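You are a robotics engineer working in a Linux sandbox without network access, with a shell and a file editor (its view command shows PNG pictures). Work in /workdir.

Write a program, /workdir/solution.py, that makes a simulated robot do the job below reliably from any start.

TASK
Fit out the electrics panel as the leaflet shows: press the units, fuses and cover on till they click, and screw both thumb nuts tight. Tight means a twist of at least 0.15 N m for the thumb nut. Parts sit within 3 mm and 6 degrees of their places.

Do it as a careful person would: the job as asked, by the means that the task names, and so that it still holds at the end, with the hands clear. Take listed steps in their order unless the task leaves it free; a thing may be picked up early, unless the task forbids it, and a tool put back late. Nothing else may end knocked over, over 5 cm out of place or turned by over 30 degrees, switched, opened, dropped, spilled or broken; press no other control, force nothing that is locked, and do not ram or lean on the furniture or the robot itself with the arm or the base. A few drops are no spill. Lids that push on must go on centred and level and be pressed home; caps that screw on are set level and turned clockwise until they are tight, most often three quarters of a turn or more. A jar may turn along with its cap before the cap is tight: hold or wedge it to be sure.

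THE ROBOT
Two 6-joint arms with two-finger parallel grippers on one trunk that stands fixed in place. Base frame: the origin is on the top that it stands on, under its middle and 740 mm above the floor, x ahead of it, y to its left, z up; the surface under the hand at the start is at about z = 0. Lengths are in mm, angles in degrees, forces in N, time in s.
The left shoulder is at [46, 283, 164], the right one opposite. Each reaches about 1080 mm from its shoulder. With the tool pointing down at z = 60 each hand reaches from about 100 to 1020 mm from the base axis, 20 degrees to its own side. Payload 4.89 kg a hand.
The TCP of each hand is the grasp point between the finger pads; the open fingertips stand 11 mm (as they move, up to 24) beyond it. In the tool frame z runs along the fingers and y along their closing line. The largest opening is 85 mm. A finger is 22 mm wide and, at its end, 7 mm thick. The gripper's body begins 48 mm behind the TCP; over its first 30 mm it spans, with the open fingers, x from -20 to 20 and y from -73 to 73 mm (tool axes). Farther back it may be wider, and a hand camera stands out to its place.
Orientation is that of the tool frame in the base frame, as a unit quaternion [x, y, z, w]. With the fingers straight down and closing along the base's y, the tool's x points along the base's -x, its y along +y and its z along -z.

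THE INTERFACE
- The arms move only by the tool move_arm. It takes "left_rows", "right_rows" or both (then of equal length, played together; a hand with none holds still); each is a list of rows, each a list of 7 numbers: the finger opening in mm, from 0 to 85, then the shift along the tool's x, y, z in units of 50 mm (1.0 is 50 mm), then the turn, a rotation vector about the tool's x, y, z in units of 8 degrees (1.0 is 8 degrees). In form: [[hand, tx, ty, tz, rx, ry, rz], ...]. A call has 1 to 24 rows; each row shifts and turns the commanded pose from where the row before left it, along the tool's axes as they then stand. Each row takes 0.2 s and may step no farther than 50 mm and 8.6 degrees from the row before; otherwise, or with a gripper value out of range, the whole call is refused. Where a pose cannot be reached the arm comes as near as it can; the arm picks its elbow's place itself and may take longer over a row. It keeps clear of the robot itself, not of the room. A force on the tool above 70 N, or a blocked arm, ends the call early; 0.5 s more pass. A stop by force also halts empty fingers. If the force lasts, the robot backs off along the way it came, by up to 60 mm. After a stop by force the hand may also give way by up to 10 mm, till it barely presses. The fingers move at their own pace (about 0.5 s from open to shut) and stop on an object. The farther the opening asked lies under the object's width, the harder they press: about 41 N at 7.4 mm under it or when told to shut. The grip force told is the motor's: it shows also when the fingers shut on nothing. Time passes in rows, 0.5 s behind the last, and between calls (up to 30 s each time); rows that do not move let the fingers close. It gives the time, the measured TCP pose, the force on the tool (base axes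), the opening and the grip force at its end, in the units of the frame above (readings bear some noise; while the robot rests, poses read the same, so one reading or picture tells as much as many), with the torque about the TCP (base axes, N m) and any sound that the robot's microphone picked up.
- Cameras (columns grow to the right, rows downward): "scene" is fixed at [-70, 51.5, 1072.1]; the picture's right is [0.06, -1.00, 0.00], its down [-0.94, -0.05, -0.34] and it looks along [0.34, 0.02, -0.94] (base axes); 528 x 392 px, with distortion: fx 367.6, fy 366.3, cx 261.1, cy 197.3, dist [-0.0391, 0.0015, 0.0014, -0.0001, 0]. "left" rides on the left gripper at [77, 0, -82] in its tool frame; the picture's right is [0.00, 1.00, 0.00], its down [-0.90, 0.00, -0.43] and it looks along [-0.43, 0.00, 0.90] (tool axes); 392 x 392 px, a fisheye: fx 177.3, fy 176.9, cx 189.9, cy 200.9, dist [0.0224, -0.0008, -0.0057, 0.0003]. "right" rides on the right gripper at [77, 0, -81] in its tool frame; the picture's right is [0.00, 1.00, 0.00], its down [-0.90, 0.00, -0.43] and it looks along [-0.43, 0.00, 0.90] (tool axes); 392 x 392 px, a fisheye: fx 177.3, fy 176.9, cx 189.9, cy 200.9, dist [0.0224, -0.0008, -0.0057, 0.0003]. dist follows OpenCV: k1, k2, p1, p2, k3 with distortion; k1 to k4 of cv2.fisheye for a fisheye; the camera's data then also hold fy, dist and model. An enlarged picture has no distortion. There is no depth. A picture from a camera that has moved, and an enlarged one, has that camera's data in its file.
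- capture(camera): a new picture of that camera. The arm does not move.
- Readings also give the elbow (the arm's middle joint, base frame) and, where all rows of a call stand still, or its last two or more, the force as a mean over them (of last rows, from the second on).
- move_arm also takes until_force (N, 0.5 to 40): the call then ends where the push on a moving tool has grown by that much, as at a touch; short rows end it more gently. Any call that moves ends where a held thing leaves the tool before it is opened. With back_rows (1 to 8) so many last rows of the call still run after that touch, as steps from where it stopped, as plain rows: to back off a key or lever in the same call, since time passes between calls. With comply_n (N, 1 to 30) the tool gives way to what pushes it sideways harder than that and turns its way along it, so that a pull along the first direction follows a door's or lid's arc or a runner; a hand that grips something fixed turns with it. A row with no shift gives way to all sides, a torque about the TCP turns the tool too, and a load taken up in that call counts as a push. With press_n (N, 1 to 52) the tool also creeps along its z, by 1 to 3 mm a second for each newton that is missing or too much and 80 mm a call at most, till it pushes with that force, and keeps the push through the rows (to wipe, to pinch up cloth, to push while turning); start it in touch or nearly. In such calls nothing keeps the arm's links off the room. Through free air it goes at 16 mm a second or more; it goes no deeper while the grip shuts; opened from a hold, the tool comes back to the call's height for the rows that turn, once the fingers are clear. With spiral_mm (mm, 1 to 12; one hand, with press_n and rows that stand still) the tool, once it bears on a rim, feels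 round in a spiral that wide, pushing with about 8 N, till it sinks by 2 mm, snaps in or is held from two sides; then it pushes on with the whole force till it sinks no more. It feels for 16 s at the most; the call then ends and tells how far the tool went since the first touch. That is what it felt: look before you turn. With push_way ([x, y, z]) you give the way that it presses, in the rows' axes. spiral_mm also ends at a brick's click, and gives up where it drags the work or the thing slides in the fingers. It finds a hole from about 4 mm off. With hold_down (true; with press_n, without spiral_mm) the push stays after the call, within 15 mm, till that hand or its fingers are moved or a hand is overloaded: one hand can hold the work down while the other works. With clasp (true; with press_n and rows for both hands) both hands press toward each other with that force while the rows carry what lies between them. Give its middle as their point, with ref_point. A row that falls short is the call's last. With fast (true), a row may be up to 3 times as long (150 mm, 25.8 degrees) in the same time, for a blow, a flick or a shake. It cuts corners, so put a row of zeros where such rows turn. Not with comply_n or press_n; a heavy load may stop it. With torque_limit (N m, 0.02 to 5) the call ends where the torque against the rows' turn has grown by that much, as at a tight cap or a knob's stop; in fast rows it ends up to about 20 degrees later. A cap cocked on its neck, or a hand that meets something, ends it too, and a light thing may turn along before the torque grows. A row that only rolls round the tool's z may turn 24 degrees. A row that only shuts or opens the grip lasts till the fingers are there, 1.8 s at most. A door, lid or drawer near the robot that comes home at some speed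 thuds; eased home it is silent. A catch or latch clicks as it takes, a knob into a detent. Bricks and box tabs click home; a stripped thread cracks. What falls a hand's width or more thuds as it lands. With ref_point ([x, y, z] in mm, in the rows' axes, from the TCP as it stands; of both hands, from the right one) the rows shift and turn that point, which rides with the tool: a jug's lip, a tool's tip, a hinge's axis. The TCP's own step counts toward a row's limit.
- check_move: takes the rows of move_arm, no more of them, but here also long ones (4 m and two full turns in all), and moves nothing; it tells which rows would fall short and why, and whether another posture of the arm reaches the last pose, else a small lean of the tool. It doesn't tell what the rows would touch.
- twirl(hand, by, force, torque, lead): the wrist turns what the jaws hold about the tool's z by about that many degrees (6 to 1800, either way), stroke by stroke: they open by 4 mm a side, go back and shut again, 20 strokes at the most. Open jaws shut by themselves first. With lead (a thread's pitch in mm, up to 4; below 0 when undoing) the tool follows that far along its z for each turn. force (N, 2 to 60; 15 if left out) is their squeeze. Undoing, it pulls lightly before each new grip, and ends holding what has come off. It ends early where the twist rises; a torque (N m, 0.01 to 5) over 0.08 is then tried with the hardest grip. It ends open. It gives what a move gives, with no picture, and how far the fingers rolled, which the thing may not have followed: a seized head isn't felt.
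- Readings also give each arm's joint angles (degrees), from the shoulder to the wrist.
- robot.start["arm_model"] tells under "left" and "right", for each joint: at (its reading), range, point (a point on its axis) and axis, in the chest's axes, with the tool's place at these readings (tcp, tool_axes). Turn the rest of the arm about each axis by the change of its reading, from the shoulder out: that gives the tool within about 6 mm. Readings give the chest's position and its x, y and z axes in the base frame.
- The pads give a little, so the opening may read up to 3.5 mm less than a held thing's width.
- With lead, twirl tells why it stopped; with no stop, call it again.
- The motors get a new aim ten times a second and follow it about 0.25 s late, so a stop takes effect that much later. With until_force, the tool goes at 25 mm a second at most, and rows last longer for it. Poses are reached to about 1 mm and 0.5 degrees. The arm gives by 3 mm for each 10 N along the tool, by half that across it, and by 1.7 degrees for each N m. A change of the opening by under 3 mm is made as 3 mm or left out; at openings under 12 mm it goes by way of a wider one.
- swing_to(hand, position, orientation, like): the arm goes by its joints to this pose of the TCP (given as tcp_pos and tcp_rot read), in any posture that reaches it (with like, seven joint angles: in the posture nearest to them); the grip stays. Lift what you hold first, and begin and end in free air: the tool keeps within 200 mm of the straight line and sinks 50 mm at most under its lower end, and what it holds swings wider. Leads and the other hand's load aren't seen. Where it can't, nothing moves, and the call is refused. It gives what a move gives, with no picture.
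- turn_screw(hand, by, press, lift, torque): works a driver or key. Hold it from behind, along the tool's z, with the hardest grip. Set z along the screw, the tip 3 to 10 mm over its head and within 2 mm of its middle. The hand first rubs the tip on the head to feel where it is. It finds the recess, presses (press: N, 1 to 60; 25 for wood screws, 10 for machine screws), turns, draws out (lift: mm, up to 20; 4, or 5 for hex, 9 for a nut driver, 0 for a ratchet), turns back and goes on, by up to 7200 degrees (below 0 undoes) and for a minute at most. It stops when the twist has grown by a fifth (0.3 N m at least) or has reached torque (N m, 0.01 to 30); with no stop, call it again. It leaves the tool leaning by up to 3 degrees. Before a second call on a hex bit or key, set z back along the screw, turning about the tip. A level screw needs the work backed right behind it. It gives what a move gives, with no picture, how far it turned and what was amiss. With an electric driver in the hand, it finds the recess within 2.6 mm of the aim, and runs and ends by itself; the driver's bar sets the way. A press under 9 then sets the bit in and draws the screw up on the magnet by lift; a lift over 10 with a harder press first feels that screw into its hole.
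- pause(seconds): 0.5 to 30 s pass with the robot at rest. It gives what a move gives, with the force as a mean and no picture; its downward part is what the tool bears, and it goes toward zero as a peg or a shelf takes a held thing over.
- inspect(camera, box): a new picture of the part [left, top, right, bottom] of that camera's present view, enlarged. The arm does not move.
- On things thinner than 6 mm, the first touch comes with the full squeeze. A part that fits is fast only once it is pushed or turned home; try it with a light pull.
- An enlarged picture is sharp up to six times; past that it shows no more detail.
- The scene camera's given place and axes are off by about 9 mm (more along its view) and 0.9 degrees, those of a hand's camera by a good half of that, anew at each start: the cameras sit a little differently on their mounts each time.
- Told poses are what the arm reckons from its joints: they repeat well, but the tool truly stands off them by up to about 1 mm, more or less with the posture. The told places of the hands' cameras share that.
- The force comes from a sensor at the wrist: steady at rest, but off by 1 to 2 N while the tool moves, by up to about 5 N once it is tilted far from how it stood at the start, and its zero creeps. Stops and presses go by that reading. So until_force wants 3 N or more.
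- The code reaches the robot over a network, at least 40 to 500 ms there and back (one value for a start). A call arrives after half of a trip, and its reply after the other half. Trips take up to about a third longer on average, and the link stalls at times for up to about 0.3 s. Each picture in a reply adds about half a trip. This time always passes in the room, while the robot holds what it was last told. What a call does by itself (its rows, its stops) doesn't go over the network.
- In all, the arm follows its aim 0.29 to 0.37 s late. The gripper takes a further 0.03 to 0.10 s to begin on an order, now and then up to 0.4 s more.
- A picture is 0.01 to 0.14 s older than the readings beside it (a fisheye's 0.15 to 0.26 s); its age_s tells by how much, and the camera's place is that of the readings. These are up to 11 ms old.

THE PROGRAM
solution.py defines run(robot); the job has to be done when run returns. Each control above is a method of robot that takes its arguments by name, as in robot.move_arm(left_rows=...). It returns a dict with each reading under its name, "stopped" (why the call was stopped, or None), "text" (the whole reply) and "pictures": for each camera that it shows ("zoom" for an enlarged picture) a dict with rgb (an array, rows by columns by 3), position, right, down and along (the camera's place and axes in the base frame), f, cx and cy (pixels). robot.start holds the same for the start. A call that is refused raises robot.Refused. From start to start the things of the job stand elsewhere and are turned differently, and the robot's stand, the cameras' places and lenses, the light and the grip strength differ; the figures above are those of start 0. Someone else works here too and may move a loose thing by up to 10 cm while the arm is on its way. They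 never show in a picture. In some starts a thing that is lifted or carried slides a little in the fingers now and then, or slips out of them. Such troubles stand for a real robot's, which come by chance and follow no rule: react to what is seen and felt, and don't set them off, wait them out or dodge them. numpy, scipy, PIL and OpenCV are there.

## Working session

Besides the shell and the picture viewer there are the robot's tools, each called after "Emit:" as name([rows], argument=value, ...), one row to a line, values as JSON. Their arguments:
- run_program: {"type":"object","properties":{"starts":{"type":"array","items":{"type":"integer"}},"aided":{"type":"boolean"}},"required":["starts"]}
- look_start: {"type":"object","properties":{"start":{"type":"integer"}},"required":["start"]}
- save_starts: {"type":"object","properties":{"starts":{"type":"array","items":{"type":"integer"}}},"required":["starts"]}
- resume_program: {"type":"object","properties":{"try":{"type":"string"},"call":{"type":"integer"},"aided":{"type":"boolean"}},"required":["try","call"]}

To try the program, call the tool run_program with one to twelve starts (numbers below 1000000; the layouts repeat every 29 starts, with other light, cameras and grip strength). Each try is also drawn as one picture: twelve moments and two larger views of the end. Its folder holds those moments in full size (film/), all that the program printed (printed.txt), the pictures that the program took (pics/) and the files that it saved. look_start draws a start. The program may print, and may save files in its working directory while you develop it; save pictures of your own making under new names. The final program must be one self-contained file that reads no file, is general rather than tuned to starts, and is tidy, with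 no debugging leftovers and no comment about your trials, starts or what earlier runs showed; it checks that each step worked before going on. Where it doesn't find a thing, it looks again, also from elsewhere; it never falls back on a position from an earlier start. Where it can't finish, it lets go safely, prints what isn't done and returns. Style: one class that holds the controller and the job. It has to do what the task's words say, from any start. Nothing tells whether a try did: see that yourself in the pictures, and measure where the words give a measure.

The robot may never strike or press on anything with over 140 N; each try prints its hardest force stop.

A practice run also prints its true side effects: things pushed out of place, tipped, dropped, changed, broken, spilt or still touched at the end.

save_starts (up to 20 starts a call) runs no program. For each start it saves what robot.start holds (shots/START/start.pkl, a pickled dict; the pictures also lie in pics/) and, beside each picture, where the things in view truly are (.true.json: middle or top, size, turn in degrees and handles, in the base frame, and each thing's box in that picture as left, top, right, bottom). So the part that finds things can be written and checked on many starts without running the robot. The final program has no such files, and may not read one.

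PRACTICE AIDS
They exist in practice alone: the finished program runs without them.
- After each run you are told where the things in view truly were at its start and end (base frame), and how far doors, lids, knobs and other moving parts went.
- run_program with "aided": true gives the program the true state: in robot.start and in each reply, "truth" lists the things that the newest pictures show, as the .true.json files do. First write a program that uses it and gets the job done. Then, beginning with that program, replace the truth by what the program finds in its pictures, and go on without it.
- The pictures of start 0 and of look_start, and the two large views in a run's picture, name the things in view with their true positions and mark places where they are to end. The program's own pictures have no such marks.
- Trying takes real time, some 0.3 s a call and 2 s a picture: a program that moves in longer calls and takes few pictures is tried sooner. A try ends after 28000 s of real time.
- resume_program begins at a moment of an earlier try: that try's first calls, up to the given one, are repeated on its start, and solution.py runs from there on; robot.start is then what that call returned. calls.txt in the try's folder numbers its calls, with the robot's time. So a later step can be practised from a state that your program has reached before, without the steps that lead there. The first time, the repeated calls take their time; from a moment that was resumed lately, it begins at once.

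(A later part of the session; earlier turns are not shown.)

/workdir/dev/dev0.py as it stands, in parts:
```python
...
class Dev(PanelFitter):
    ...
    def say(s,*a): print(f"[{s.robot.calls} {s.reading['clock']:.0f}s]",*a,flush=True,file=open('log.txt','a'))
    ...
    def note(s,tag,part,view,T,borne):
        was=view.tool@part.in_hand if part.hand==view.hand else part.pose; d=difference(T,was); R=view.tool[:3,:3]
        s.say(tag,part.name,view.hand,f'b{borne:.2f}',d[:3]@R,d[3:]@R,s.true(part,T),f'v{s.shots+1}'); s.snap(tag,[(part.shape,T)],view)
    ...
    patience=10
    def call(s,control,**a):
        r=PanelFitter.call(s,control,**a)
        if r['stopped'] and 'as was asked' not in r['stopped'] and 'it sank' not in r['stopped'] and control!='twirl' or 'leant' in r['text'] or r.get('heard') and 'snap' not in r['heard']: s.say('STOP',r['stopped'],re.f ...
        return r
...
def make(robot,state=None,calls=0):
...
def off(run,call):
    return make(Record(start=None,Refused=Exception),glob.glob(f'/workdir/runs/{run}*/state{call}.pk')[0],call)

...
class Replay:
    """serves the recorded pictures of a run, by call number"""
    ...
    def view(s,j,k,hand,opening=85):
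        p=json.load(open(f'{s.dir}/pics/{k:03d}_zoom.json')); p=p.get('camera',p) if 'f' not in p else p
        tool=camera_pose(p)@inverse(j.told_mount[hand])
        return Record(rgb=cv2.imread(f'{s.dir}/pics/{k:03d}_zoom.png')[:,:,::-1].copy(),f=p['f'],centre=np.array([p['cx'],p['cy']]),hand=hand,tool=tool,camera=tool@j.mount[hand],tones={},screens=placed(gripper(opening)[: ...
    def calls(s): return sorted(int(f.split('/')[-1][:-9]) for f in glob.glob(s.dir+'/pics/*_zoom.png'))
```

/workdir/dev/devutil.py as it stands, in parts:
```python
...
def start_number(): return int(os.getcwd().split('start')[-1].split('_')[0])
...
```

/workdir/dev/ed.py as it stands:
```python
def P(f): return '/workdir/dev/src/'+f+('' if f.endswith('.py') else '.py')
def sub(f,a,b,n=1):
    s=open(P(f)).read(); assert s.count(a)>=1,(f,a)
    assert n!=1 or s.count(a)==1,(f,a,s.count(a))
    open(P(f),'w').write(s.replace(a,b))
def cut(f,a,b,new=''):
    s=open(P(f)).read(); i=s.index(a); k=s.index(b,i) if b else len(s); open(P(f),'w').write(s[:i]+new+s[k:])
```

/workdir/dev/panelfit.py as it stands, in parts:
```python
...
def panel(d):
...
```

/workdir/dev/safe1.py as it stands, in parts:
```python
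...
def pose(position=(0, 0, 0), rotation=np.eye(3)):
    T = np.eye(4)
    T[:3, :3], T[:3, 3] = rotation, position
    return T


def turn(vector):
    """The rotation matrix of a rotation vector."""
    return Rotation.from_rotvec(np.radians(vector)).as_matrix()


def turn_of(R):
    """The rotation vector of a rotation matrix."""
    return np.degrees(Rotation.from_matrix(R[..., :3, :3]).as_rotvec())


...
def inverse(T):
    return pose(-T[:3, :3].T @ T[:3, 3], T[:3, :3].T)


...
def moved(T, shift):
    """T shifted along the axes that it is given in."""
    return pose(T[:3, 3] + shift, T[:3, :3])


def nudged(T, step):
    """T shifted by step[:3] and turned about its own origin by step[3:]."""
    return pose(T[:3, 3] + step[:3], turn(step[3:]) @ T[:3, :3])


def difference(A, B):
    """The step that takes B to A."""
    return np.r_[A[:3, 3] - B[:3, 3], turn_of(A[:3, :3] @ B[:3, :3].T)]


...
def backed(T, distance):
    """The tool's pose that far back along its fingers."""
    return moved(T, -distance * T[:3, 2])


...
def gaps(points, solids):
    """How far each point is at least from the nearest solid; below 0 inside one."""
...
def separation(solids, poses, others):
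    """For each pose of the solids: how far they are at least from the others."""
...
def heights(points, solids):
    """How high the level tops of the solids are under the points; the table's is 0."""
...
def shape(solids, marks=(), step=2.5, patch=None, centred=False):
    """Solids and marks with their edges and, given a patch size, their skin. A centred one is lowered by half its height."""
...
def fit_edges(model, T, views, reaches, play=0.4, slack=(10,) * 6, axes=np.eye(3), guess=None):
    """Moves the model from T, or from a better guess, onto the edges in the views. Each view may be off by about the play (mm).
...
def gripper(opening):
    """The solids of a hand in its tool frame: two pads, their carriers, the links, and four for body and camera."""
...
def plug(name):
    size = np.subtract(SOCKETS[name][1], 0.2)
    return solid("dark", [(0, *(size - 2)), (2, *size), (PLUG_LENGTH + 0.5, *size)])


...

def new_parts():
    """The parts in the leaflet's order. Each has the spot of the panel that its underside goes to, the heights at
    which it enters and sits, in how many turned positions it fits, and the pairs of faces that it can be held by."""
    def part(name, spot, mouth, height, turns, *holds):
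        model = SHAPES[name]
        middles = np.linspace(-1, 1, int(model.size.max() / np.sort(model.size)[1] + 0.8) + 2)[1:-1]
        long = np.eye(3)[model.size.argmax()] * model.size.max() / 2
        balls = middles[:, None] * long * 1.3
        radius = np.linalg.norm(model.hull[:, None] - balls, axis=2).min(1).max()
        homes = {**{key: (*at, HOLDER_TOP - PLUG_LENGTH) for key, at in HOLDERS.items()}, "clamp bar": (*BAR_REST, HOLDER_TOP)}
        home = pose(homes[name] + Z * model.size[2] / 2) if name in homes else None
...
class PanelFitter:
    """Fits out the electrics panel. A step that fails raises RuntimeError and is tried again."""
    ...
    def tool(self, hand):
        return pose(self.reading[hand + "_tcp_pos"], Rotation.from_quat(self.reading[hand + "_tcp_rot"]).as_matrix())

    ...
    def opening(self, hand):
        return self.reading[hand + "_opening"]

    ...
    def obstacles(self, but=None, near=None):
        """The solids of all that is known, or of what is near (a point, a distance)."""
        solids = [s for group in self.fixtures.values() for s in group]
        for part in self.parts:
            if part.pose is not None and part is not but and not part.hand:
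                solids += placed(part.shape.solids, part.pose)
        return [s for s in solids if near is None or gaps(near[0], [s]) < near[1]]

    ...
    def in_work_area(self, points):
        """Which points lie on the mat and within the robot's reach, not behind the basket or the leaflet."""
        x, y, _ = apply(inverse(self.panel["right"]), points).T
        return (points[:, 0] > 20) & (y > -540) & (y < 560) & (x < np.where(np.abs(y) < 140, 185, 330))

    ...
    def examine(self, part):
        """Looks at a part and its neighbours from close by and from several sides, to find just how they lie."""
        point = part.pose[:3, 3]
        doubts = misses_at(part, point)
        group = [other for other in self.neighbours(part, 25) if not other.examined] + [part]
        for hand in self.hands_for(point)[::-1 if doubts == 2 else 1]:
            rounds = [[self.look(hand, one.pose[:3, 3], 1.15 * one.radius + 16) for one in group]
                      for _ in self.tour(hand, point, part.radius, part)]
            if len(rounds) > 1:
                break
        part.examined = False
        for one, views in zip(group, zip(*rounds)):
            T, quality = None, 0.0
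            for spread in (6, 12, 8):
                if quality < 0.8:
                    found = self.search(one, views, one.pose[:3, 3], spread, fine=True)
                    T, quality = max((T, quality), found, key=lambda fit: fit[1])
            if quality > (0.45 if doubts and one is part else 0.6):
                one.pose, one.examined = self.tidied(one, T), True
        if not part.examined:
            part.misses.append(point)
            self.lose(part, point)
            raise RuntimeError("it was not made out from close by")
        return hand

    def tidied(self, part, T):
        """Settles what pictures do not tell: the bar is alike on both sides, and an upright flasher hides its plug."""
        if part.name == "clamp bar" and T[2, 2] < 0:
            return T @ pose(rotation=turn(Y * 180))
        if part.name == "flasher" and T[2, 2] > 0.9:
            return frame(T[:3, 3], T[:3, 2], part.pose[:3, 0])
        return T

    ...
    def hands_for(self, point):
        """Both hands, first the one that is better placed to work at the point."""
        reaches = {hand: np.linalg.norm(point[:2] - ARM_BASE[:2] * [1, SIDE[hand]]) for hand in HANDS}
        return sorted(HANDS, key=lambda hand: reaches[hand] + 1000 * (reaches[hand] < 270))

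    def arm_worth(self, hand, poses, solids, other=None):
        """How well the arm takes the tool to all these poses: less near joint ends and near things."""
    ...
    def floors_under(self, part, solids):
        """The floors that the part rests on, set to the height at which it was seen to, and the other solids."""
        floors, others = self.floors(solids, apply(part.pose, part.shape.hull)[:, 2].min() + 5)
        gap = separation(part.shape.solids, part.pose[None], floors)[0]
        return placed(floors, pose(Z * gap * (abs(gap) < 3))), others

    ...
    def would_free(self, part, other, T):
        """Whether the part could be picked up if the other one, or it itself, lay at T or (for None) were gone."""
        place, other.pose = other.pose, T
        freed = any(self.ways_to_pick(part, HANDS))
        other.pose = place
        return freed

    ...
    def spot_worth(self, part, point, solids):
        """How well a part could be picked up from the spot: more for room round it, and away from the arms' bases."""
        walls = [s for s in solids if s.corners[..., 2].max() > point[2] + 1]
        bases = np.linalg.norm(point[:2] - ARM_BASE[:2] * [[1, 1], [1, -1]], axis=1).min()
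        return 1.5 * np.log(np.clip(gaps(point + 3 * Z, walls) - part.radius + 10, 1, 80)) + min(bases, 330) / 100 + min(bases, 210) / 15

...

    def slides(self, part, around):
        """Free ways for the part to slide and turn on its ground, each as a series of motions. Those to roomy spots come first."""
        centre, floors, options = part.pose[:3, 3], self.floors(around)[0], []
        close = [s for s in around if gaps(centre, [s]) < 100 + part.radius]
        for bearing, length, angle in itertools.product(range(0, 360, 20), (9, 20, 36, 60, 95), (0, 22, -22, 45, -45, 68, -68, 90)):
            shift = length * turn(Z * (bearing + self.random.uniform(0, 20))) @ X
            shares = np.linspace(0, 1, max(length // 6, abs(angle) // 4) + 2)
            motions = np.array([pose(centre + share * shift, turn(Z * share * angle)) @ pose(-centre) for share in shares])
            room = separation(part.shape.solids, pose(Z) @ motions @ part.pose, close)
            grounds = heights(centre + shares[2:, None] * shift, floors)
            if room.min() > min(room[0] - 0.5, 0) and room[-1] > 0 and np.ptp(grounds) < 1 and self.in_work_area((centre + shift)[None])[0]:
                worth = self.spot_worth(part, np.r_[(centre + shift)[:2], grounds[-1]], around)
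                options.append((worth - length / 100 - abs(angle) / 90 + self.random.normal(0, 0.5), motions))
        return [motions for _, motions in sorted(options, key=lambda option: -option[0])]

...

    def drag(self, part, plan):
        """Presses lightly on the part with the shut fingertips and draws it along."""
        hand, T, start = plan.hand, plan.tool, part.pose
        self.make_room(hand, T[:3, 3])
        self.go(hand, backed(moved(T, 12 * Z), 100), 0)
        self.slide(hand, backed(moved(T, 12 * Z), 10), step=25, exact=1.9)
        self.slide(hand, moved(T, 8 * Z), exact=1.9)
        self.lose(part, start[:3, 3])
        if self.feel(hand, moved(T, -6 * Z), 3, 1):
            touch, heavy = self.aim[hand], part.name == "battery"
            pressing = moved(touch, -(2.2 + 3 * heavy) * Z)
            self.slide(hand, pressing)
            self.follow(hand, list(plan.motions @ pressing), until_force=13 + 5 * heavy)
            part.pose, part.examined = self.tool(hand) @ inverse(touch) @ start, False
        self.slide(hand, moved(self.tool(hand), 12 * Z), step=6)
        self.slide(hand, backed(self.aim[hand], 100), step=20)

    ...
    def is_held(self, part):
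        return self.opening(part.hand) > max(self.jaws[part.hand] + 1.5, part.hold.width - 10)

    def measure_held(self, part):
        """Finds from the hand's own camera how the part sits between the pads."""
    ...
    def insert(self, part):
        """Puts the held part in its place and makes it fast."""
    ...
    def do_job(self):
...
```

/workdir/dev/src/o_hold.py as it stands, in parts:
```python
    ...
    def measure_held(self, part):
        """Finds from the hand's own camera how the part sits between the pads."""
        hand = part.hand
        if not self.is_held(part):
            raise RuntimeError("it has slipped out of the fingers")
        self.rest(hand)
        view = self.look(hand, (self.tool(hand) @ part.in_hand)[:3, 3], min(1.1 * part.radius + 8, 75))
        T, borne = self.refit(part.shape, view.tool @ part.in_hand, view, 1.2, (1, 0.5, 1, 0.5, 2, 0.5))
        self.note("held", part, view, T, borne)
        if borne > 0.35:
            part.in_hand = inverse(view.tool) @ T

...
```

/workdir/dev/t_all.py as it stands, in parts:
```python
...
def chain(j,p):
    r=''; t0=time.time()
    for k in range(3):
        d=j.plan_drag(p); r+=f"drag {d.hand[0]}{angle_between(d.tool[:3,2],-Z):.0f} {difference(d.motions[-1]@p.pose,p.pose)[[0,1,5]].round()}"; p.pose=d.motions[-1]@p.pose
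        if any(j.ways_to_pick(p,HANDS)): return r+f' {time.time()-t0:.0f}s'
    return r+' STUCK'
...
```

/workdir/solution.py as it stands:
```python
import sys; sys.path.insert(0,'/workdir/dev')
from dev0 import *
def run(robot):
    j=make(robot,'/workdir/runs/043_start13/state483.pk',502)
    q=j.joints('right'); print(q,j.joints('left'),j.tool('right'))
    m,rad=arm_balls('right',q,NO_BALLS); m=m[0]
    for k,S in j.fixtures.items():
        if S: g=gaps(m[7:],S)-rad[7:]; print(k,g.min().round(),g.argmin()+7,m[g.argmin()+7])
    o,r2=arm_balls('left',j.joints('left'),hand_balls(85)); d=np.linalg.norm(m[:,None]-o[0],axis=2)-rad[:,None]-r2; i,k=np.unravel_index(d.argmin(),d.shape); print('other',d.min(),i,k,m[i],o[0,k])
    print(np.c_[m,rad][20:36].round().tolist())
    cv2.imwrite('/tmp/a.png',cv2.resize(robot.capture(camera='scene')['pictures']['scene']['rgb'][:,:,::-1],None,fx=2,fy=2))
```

View /tmp/a.png

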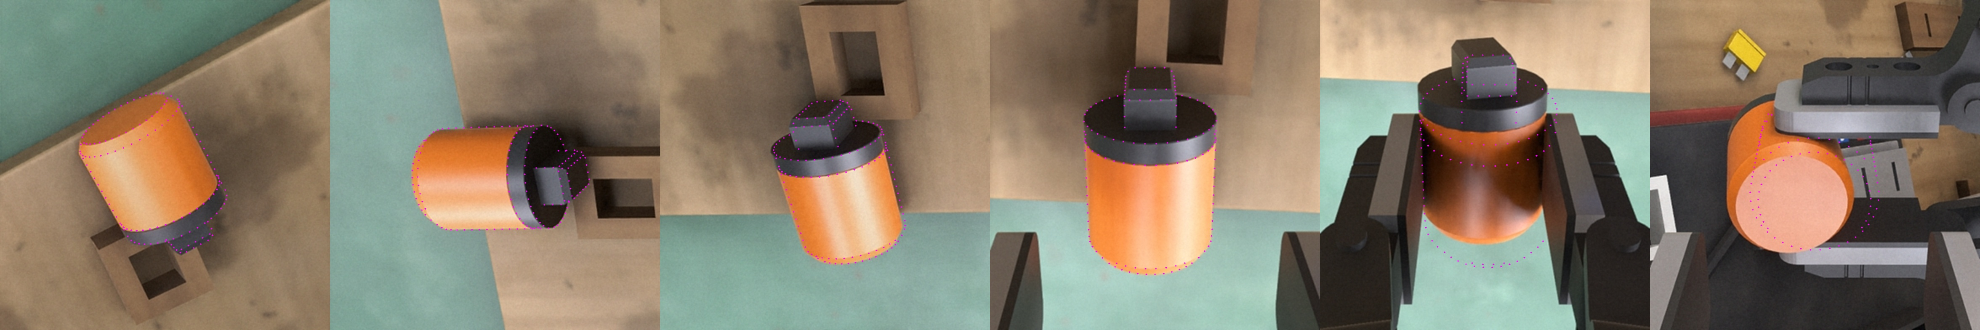

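```bash
cd /workdir/dev; python - <<'EOF'
from ed import *
# nut flip
sub('d_things','''

def new_parts():''','''NUT_BOSS = shape(SHAPES["thumb nut"].solids[1:], step=1.2)


def new_parts():''')
sub('o_hold','self.tidied(one, T), True','self.tidied(one, T, views), True')
cut('o_hold','    def tidied','        if part.name == "clamp bar"','''    def tidied(self, part, T, views):
        """Settles what outlines do not tell: a nut's boss may point up or down, the bar is alike on both sides,
        and an upright flasher hides its plug."""
        if part.name == "thumb nut" and abs(T[2, 2]) > 0.7:
            flipped, upright = sorted([T, T @ pose(4 * Z, turn(X * 180))], key=lambda way: way[2, 2])
            return flipped if fit_edges(NUT_BOSS, flipped, views, (1, 0.7, 0.6, 0.5), 0.3, (0.4,) * 6)[1] > 0.22 else upright
''')
# held search
sub('o_hold','''        self.note("held", part, view, T, borne)
''','''        if borne < 0.5:
            slips = itertools.product((-9, -4.5, 0, 4.5, 9), [0], (-4, 0, 4, 8, 12), [0], (-24, -12, 0, 12, 24), [0])
            fits = [fit_edges(part.shape, view.tool @ nudged(part.in_hand, np.array(slip)), [view], (2.5, 1.7, 1.2, 1, 0.7, 0.6),
                              0.05, (3, 0.5, 3, 0.5, 8, 0.5), view.tool[:3, :3]) for slip in slips]
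            T, borne = max([(T, borne), *((slid, share - 0.08) for slid, share in fits)], key=lambda fit: fit[1])
        self.note("held", part, view, T, borne)
''')
cut('o_hold','    def slides','    def drag(','''    def slides(self, part, start, around):
        """Free ways for the part to slide and turn on its ground, each as a series of motions. Those to roomy spots come first."""
        centre, floors, options = start[:3, 3], self.floors(around)[0], []
        bearings = np.arange(0, 360, 20)
        short = itertools.product(bearings + self.random.uniform(0, 20), (9, 20, 36, 60, 95), (0, 22, -22, 45, -45, 68, -68, 90))
        long = itertools.product(turn_of(self.panel["left"])[2] + np.add.outer([0, 90, 180, 270], [-3, 0, 3]).ravel(), (150, 200, 250), [0])
        distances = [gaps(centre, [s]) - part.radius for s in around]
        for bearing, length, angle in itertools.chain(short, long):
            shift = length * turn(Z * bearing) @ X
            shares = np.linspace(0, 1, max(length // 6, abs(angle) // 4) + 2)
            motions = np.array([pose(centre + share * shift, turn(Z * share * angle)) @ pose(-centre) for share in shares])
            close = [s for s, distance in zip(around, distances) if distance < length + 5]
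            room = separation(part.shape.solids, pose(Z) @ motions @ start, close)
            grounds = heights(centre + shares[2:, None] * shift, floors)
            if room.min() > min(room[0] - 0.5, 0) and room[-1] > 0 and np.ptp(grounds) < 1 and self.in_work_area((centre + shift)[None])[0]:
                worth = self.spot_worth(part, np.r_[(centre + shift)[:2], grounds[-1]], around)
                options.append((worth - length / 100 - abs(angle) / 90 + self.random.normal(0, 0.5), motions))
        return [motions for _, motions in sorted(options, key=lambda option: -option[0])]

    def plan_drag(self, part):
        """A hand, its pose on the part, and motions that take the part to where it can be picked up, or toward there."""
        centre, solids, shut = part.pose[:3, 3], self.obstacles(but=part), gripper(0)
        around = sum(self.floors_under(part, self.obstacles(but=part, near=(centre, 450))), [])
        slides, stances = self.slides(part, part.pose, around), self.stances(part, around)
        ends = [motions[-1] @ part.pose for motions in slides]
        farthest = sorted(ends, key=lambda T: -np.linalg.norm(T[:3, 3] - centre))[:4]
        onward = (motions[-1] @ T for T in farthest for motions in self.slides(part, T, around)[:25])
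        goals = list(itertools.islice((T for T in itertools.chain(ends[:200], onward) if self.would_free(part, part, T)), 6))
        left = [min((np.linalg.norm(difference(goal, T) * [1, 1, 1, 0.4, 0.4, 0.4]) for goal in goals), default=0) for T in ends]
        for motions in (slides[i] for i in np.argsort(np.round(left), kind="stable") if len(stances)):
            fit = stances
            for motion in motions[::-2]:
                fit = fit[(separation(shut, motion @ fit, GUARDED) > 1) & (separation(shut, motion @ fit, around) > 1.5)]
            for T, hand in itertools.product(fit[:12], self.hands_for(centre)):
                over = np.array([backed(moved(motion @ T, 12 * Z), back) for motion in motions[[0, -1]] for back in (0, 25, 50, 100)])
                if (self.arm_worth(hand, [*over[1::2], T, *(motions[::-2] @ T)], solids) > -np.inf
                        and separation(shut, over, GUARDED + around).min() > 1):
                    return Record(hand=hand, tool=T, motions=motions)
        raise RuntimeError("no way was found to grasp it")

''')
s=open('dev0.py').read()
s=s.replace('''    def call(s,control,**a):
        r=PanelFitter.call(s,control,**a)
''','''    drop_rate=0; dice=None
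    def call(s,control,**a):
        hand=next((h for h in HANDS if h+'_rows' in a),None); part=hand and s.held[hand]
        if s.drop_rate and part and len(a)==1 and len(a[hand+'_rows'])>3 and not getattr(part,'dropped',0) and s.is_held(part) and s.dice.random()<s.drop_rate:
            rows=a[hand+'_rows']; k=s.dice.integers(len(rows)-2); part.dropped=1
            rows=rows[:k+1]+[[min(85,rows[0][0]+25)]+r[1:] for r in rows[k+1:k+3]]+[[min(85,rows[0][0]+25)]+[0]*6]*2+[[rows[0][0]]+[0]*6]
            r=PanelFitter.call(s,control,**{hand+'_rows':rows[-24:] if len(rows)<25 else rows[:19]+rows[-5:]}); r['stopped']='DROP injected'
            s.say('STOP DROP',part.name,s.tool(hand)[:3,3].round()); return r
        r=PanelFitter.call(s,control,**a)
''')
open('dev0.py','w').write(s)
EOF
cat > stub_drop.py <<'EOF'
import sys; sys.path.insert(0,'/workdir/dev')
from dev0 import *
def run(robot):
    j=make(robot); j.drop_rate=0.22; j.dice=np.random.default_rng(start_number()); j.patience=40
    try: j.do_job()
    except SystemExit as e: print(e)
EOF
python - <<'EOF'
from dev0 import *
import time
j=off('043_start2',757) if glob.glob('/workdir/runs/043_start2/state757.pk') else None
print(sorted(int(f.split('state')[-1][:-3]) for f in glob.glob('/workdir/runs/043_start2/state7*')))
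j=off('043_start2',766); p=j.parts[10]; print(p.pose[:3,3])
t=time.time(); pl=j.plan_drag(p); print(time.time()-t,pl.hand,difference(pl.motions[-1]@p.pose,p.pose))
p.pose=pl.motions[-1]@p.pose; print(j.would_free(p,p,p.pose))
t=time.time(); pl=j.plan_drag(p); print(time.time()-t,pl.hand,difference(pl.motions[-1]@p.pose,p.pose))
j=off('043_start7',239); p=j.parts[2]; R=Replay.__new__(Replay); R.dir='/workdir/runs/043_start7'
V=[R.view(j,c,'left',j.opening('left')) for c in R.calls() if 230<c<270]; v=min(V,key=lambda v:np.abs(v.tool-j.tool('left')).max())
j.rest=lambda h:None; j.look=lambda *a:v; j.note=lambda tag,part,view,T,b:print(b,difference(inverse(view.tool)@T,p.in_hand))
t=time.time(); j.measure_held(p); print(time.time()-t)
EOF
```

```text
[717, 719, 750, 766, 782]
[411.9 110.9 121. ]
6.087198495864868 right [-30.3 -19.5   0.    0.    0.    0. ]
True
4.452995538711548 left [-8.7  2.3  0.   0.   0.   0. ]
0.11303621467173554 [ -4.7   0.1   4.3  -0.  -16.    0. ]
2.4643545150756836
```

```bash
cd /workdir/dev; sed -i "s#glob.glob(f'/workdir/runs/{run}\*/state{call}.pk')\[0\]#sorted(glob.glob(f'/workdir/runs/{run}*/state{call}.pk'),key=len)[0]#" dev0.py; python - <<'EOF'
from dev0 import *
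import time
j=off('043_start2',766); p=j.parts[10]; print(p.pose[:3,3])
t=time.time(); pl=j.plan_drag(p); print(time.time()-t,pl.hand,difference(pl.motions[-1]@p.pose,p.pose))
p.pose=pl.motions[-1]@p.pose; print(j.would_free(p,p,p.pose))
t=time.time(); pl=j.plan_drag(p); print(time.time()-t,pl.hand,difference(pl.motions[-1]@p.pose,p.pose))
p.pose=pl.motions[-1]@p.pose; print(j.would_free(p,p,p.pose))
j=off('043_start7',239); p=j.parts[2]; R=Replay.__new__(Replay); R.dir='/workdir/runs/043_start7'
C=[c for c in R.calls() if 200<c<300]; V=[R.view(j,c,'left',j.opening('left')) for c in C]; d=[np.abs(v.tool-j.tool('left')).max().round() for v in V]; print(list(zip(C,d)))
EOF
```

```text
[512.5  -2.8   3.1]
10.856328010559082 left [   0.4 -250.     0.     0.     0.     0. ]
False
6.427267789840698 right [  13.5 -249.6    0.     0.     0.     0. ]
True
[(203, np.float64(97.0)), (212, np.float64(98.0)), (216, np.float64(223.0)), (220, np.float64(268.0)), (229, np.float64(242.0)), (234, np.float64(276.0)), (235, np.float64(276.0)), (249, np.float64(76.0)), (252, np.float64(94.0)), (254, np.float64(83.0)), (265, np.float64(12.0)), (273, np.float64(1.0)), (276, np.float64(329.0)), (282, np.float64(277.0)), (290, np.float64(234.0)), (293, np.float64(173.0))]
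```

```bash
cd /workdir/dev; python - <<'EOF'
from dev0 import *
import time
j=off('043_start7',239); p=j.parts[2]; R=Replay.__new__(Replay); R.dir='/workdir/runs/043_start7'
v=R.view(j,273,'left',j.opening('left'))
j.rest=lambda h:None; j.look=lambda *a:v; j.note=lambda tag,part,view,T,b:print(b,difference(inverse(view.tool)@T,p.in_hand))
t=time.time(); j.measure_held(p); print(time.time()-t)
EOF
cp stub_drop.py ../solution.py
```

```text
0.5878752537613339 [ 0.5  0.   7.7  0.  -7.6 -0.1]
2.967247247695923
```

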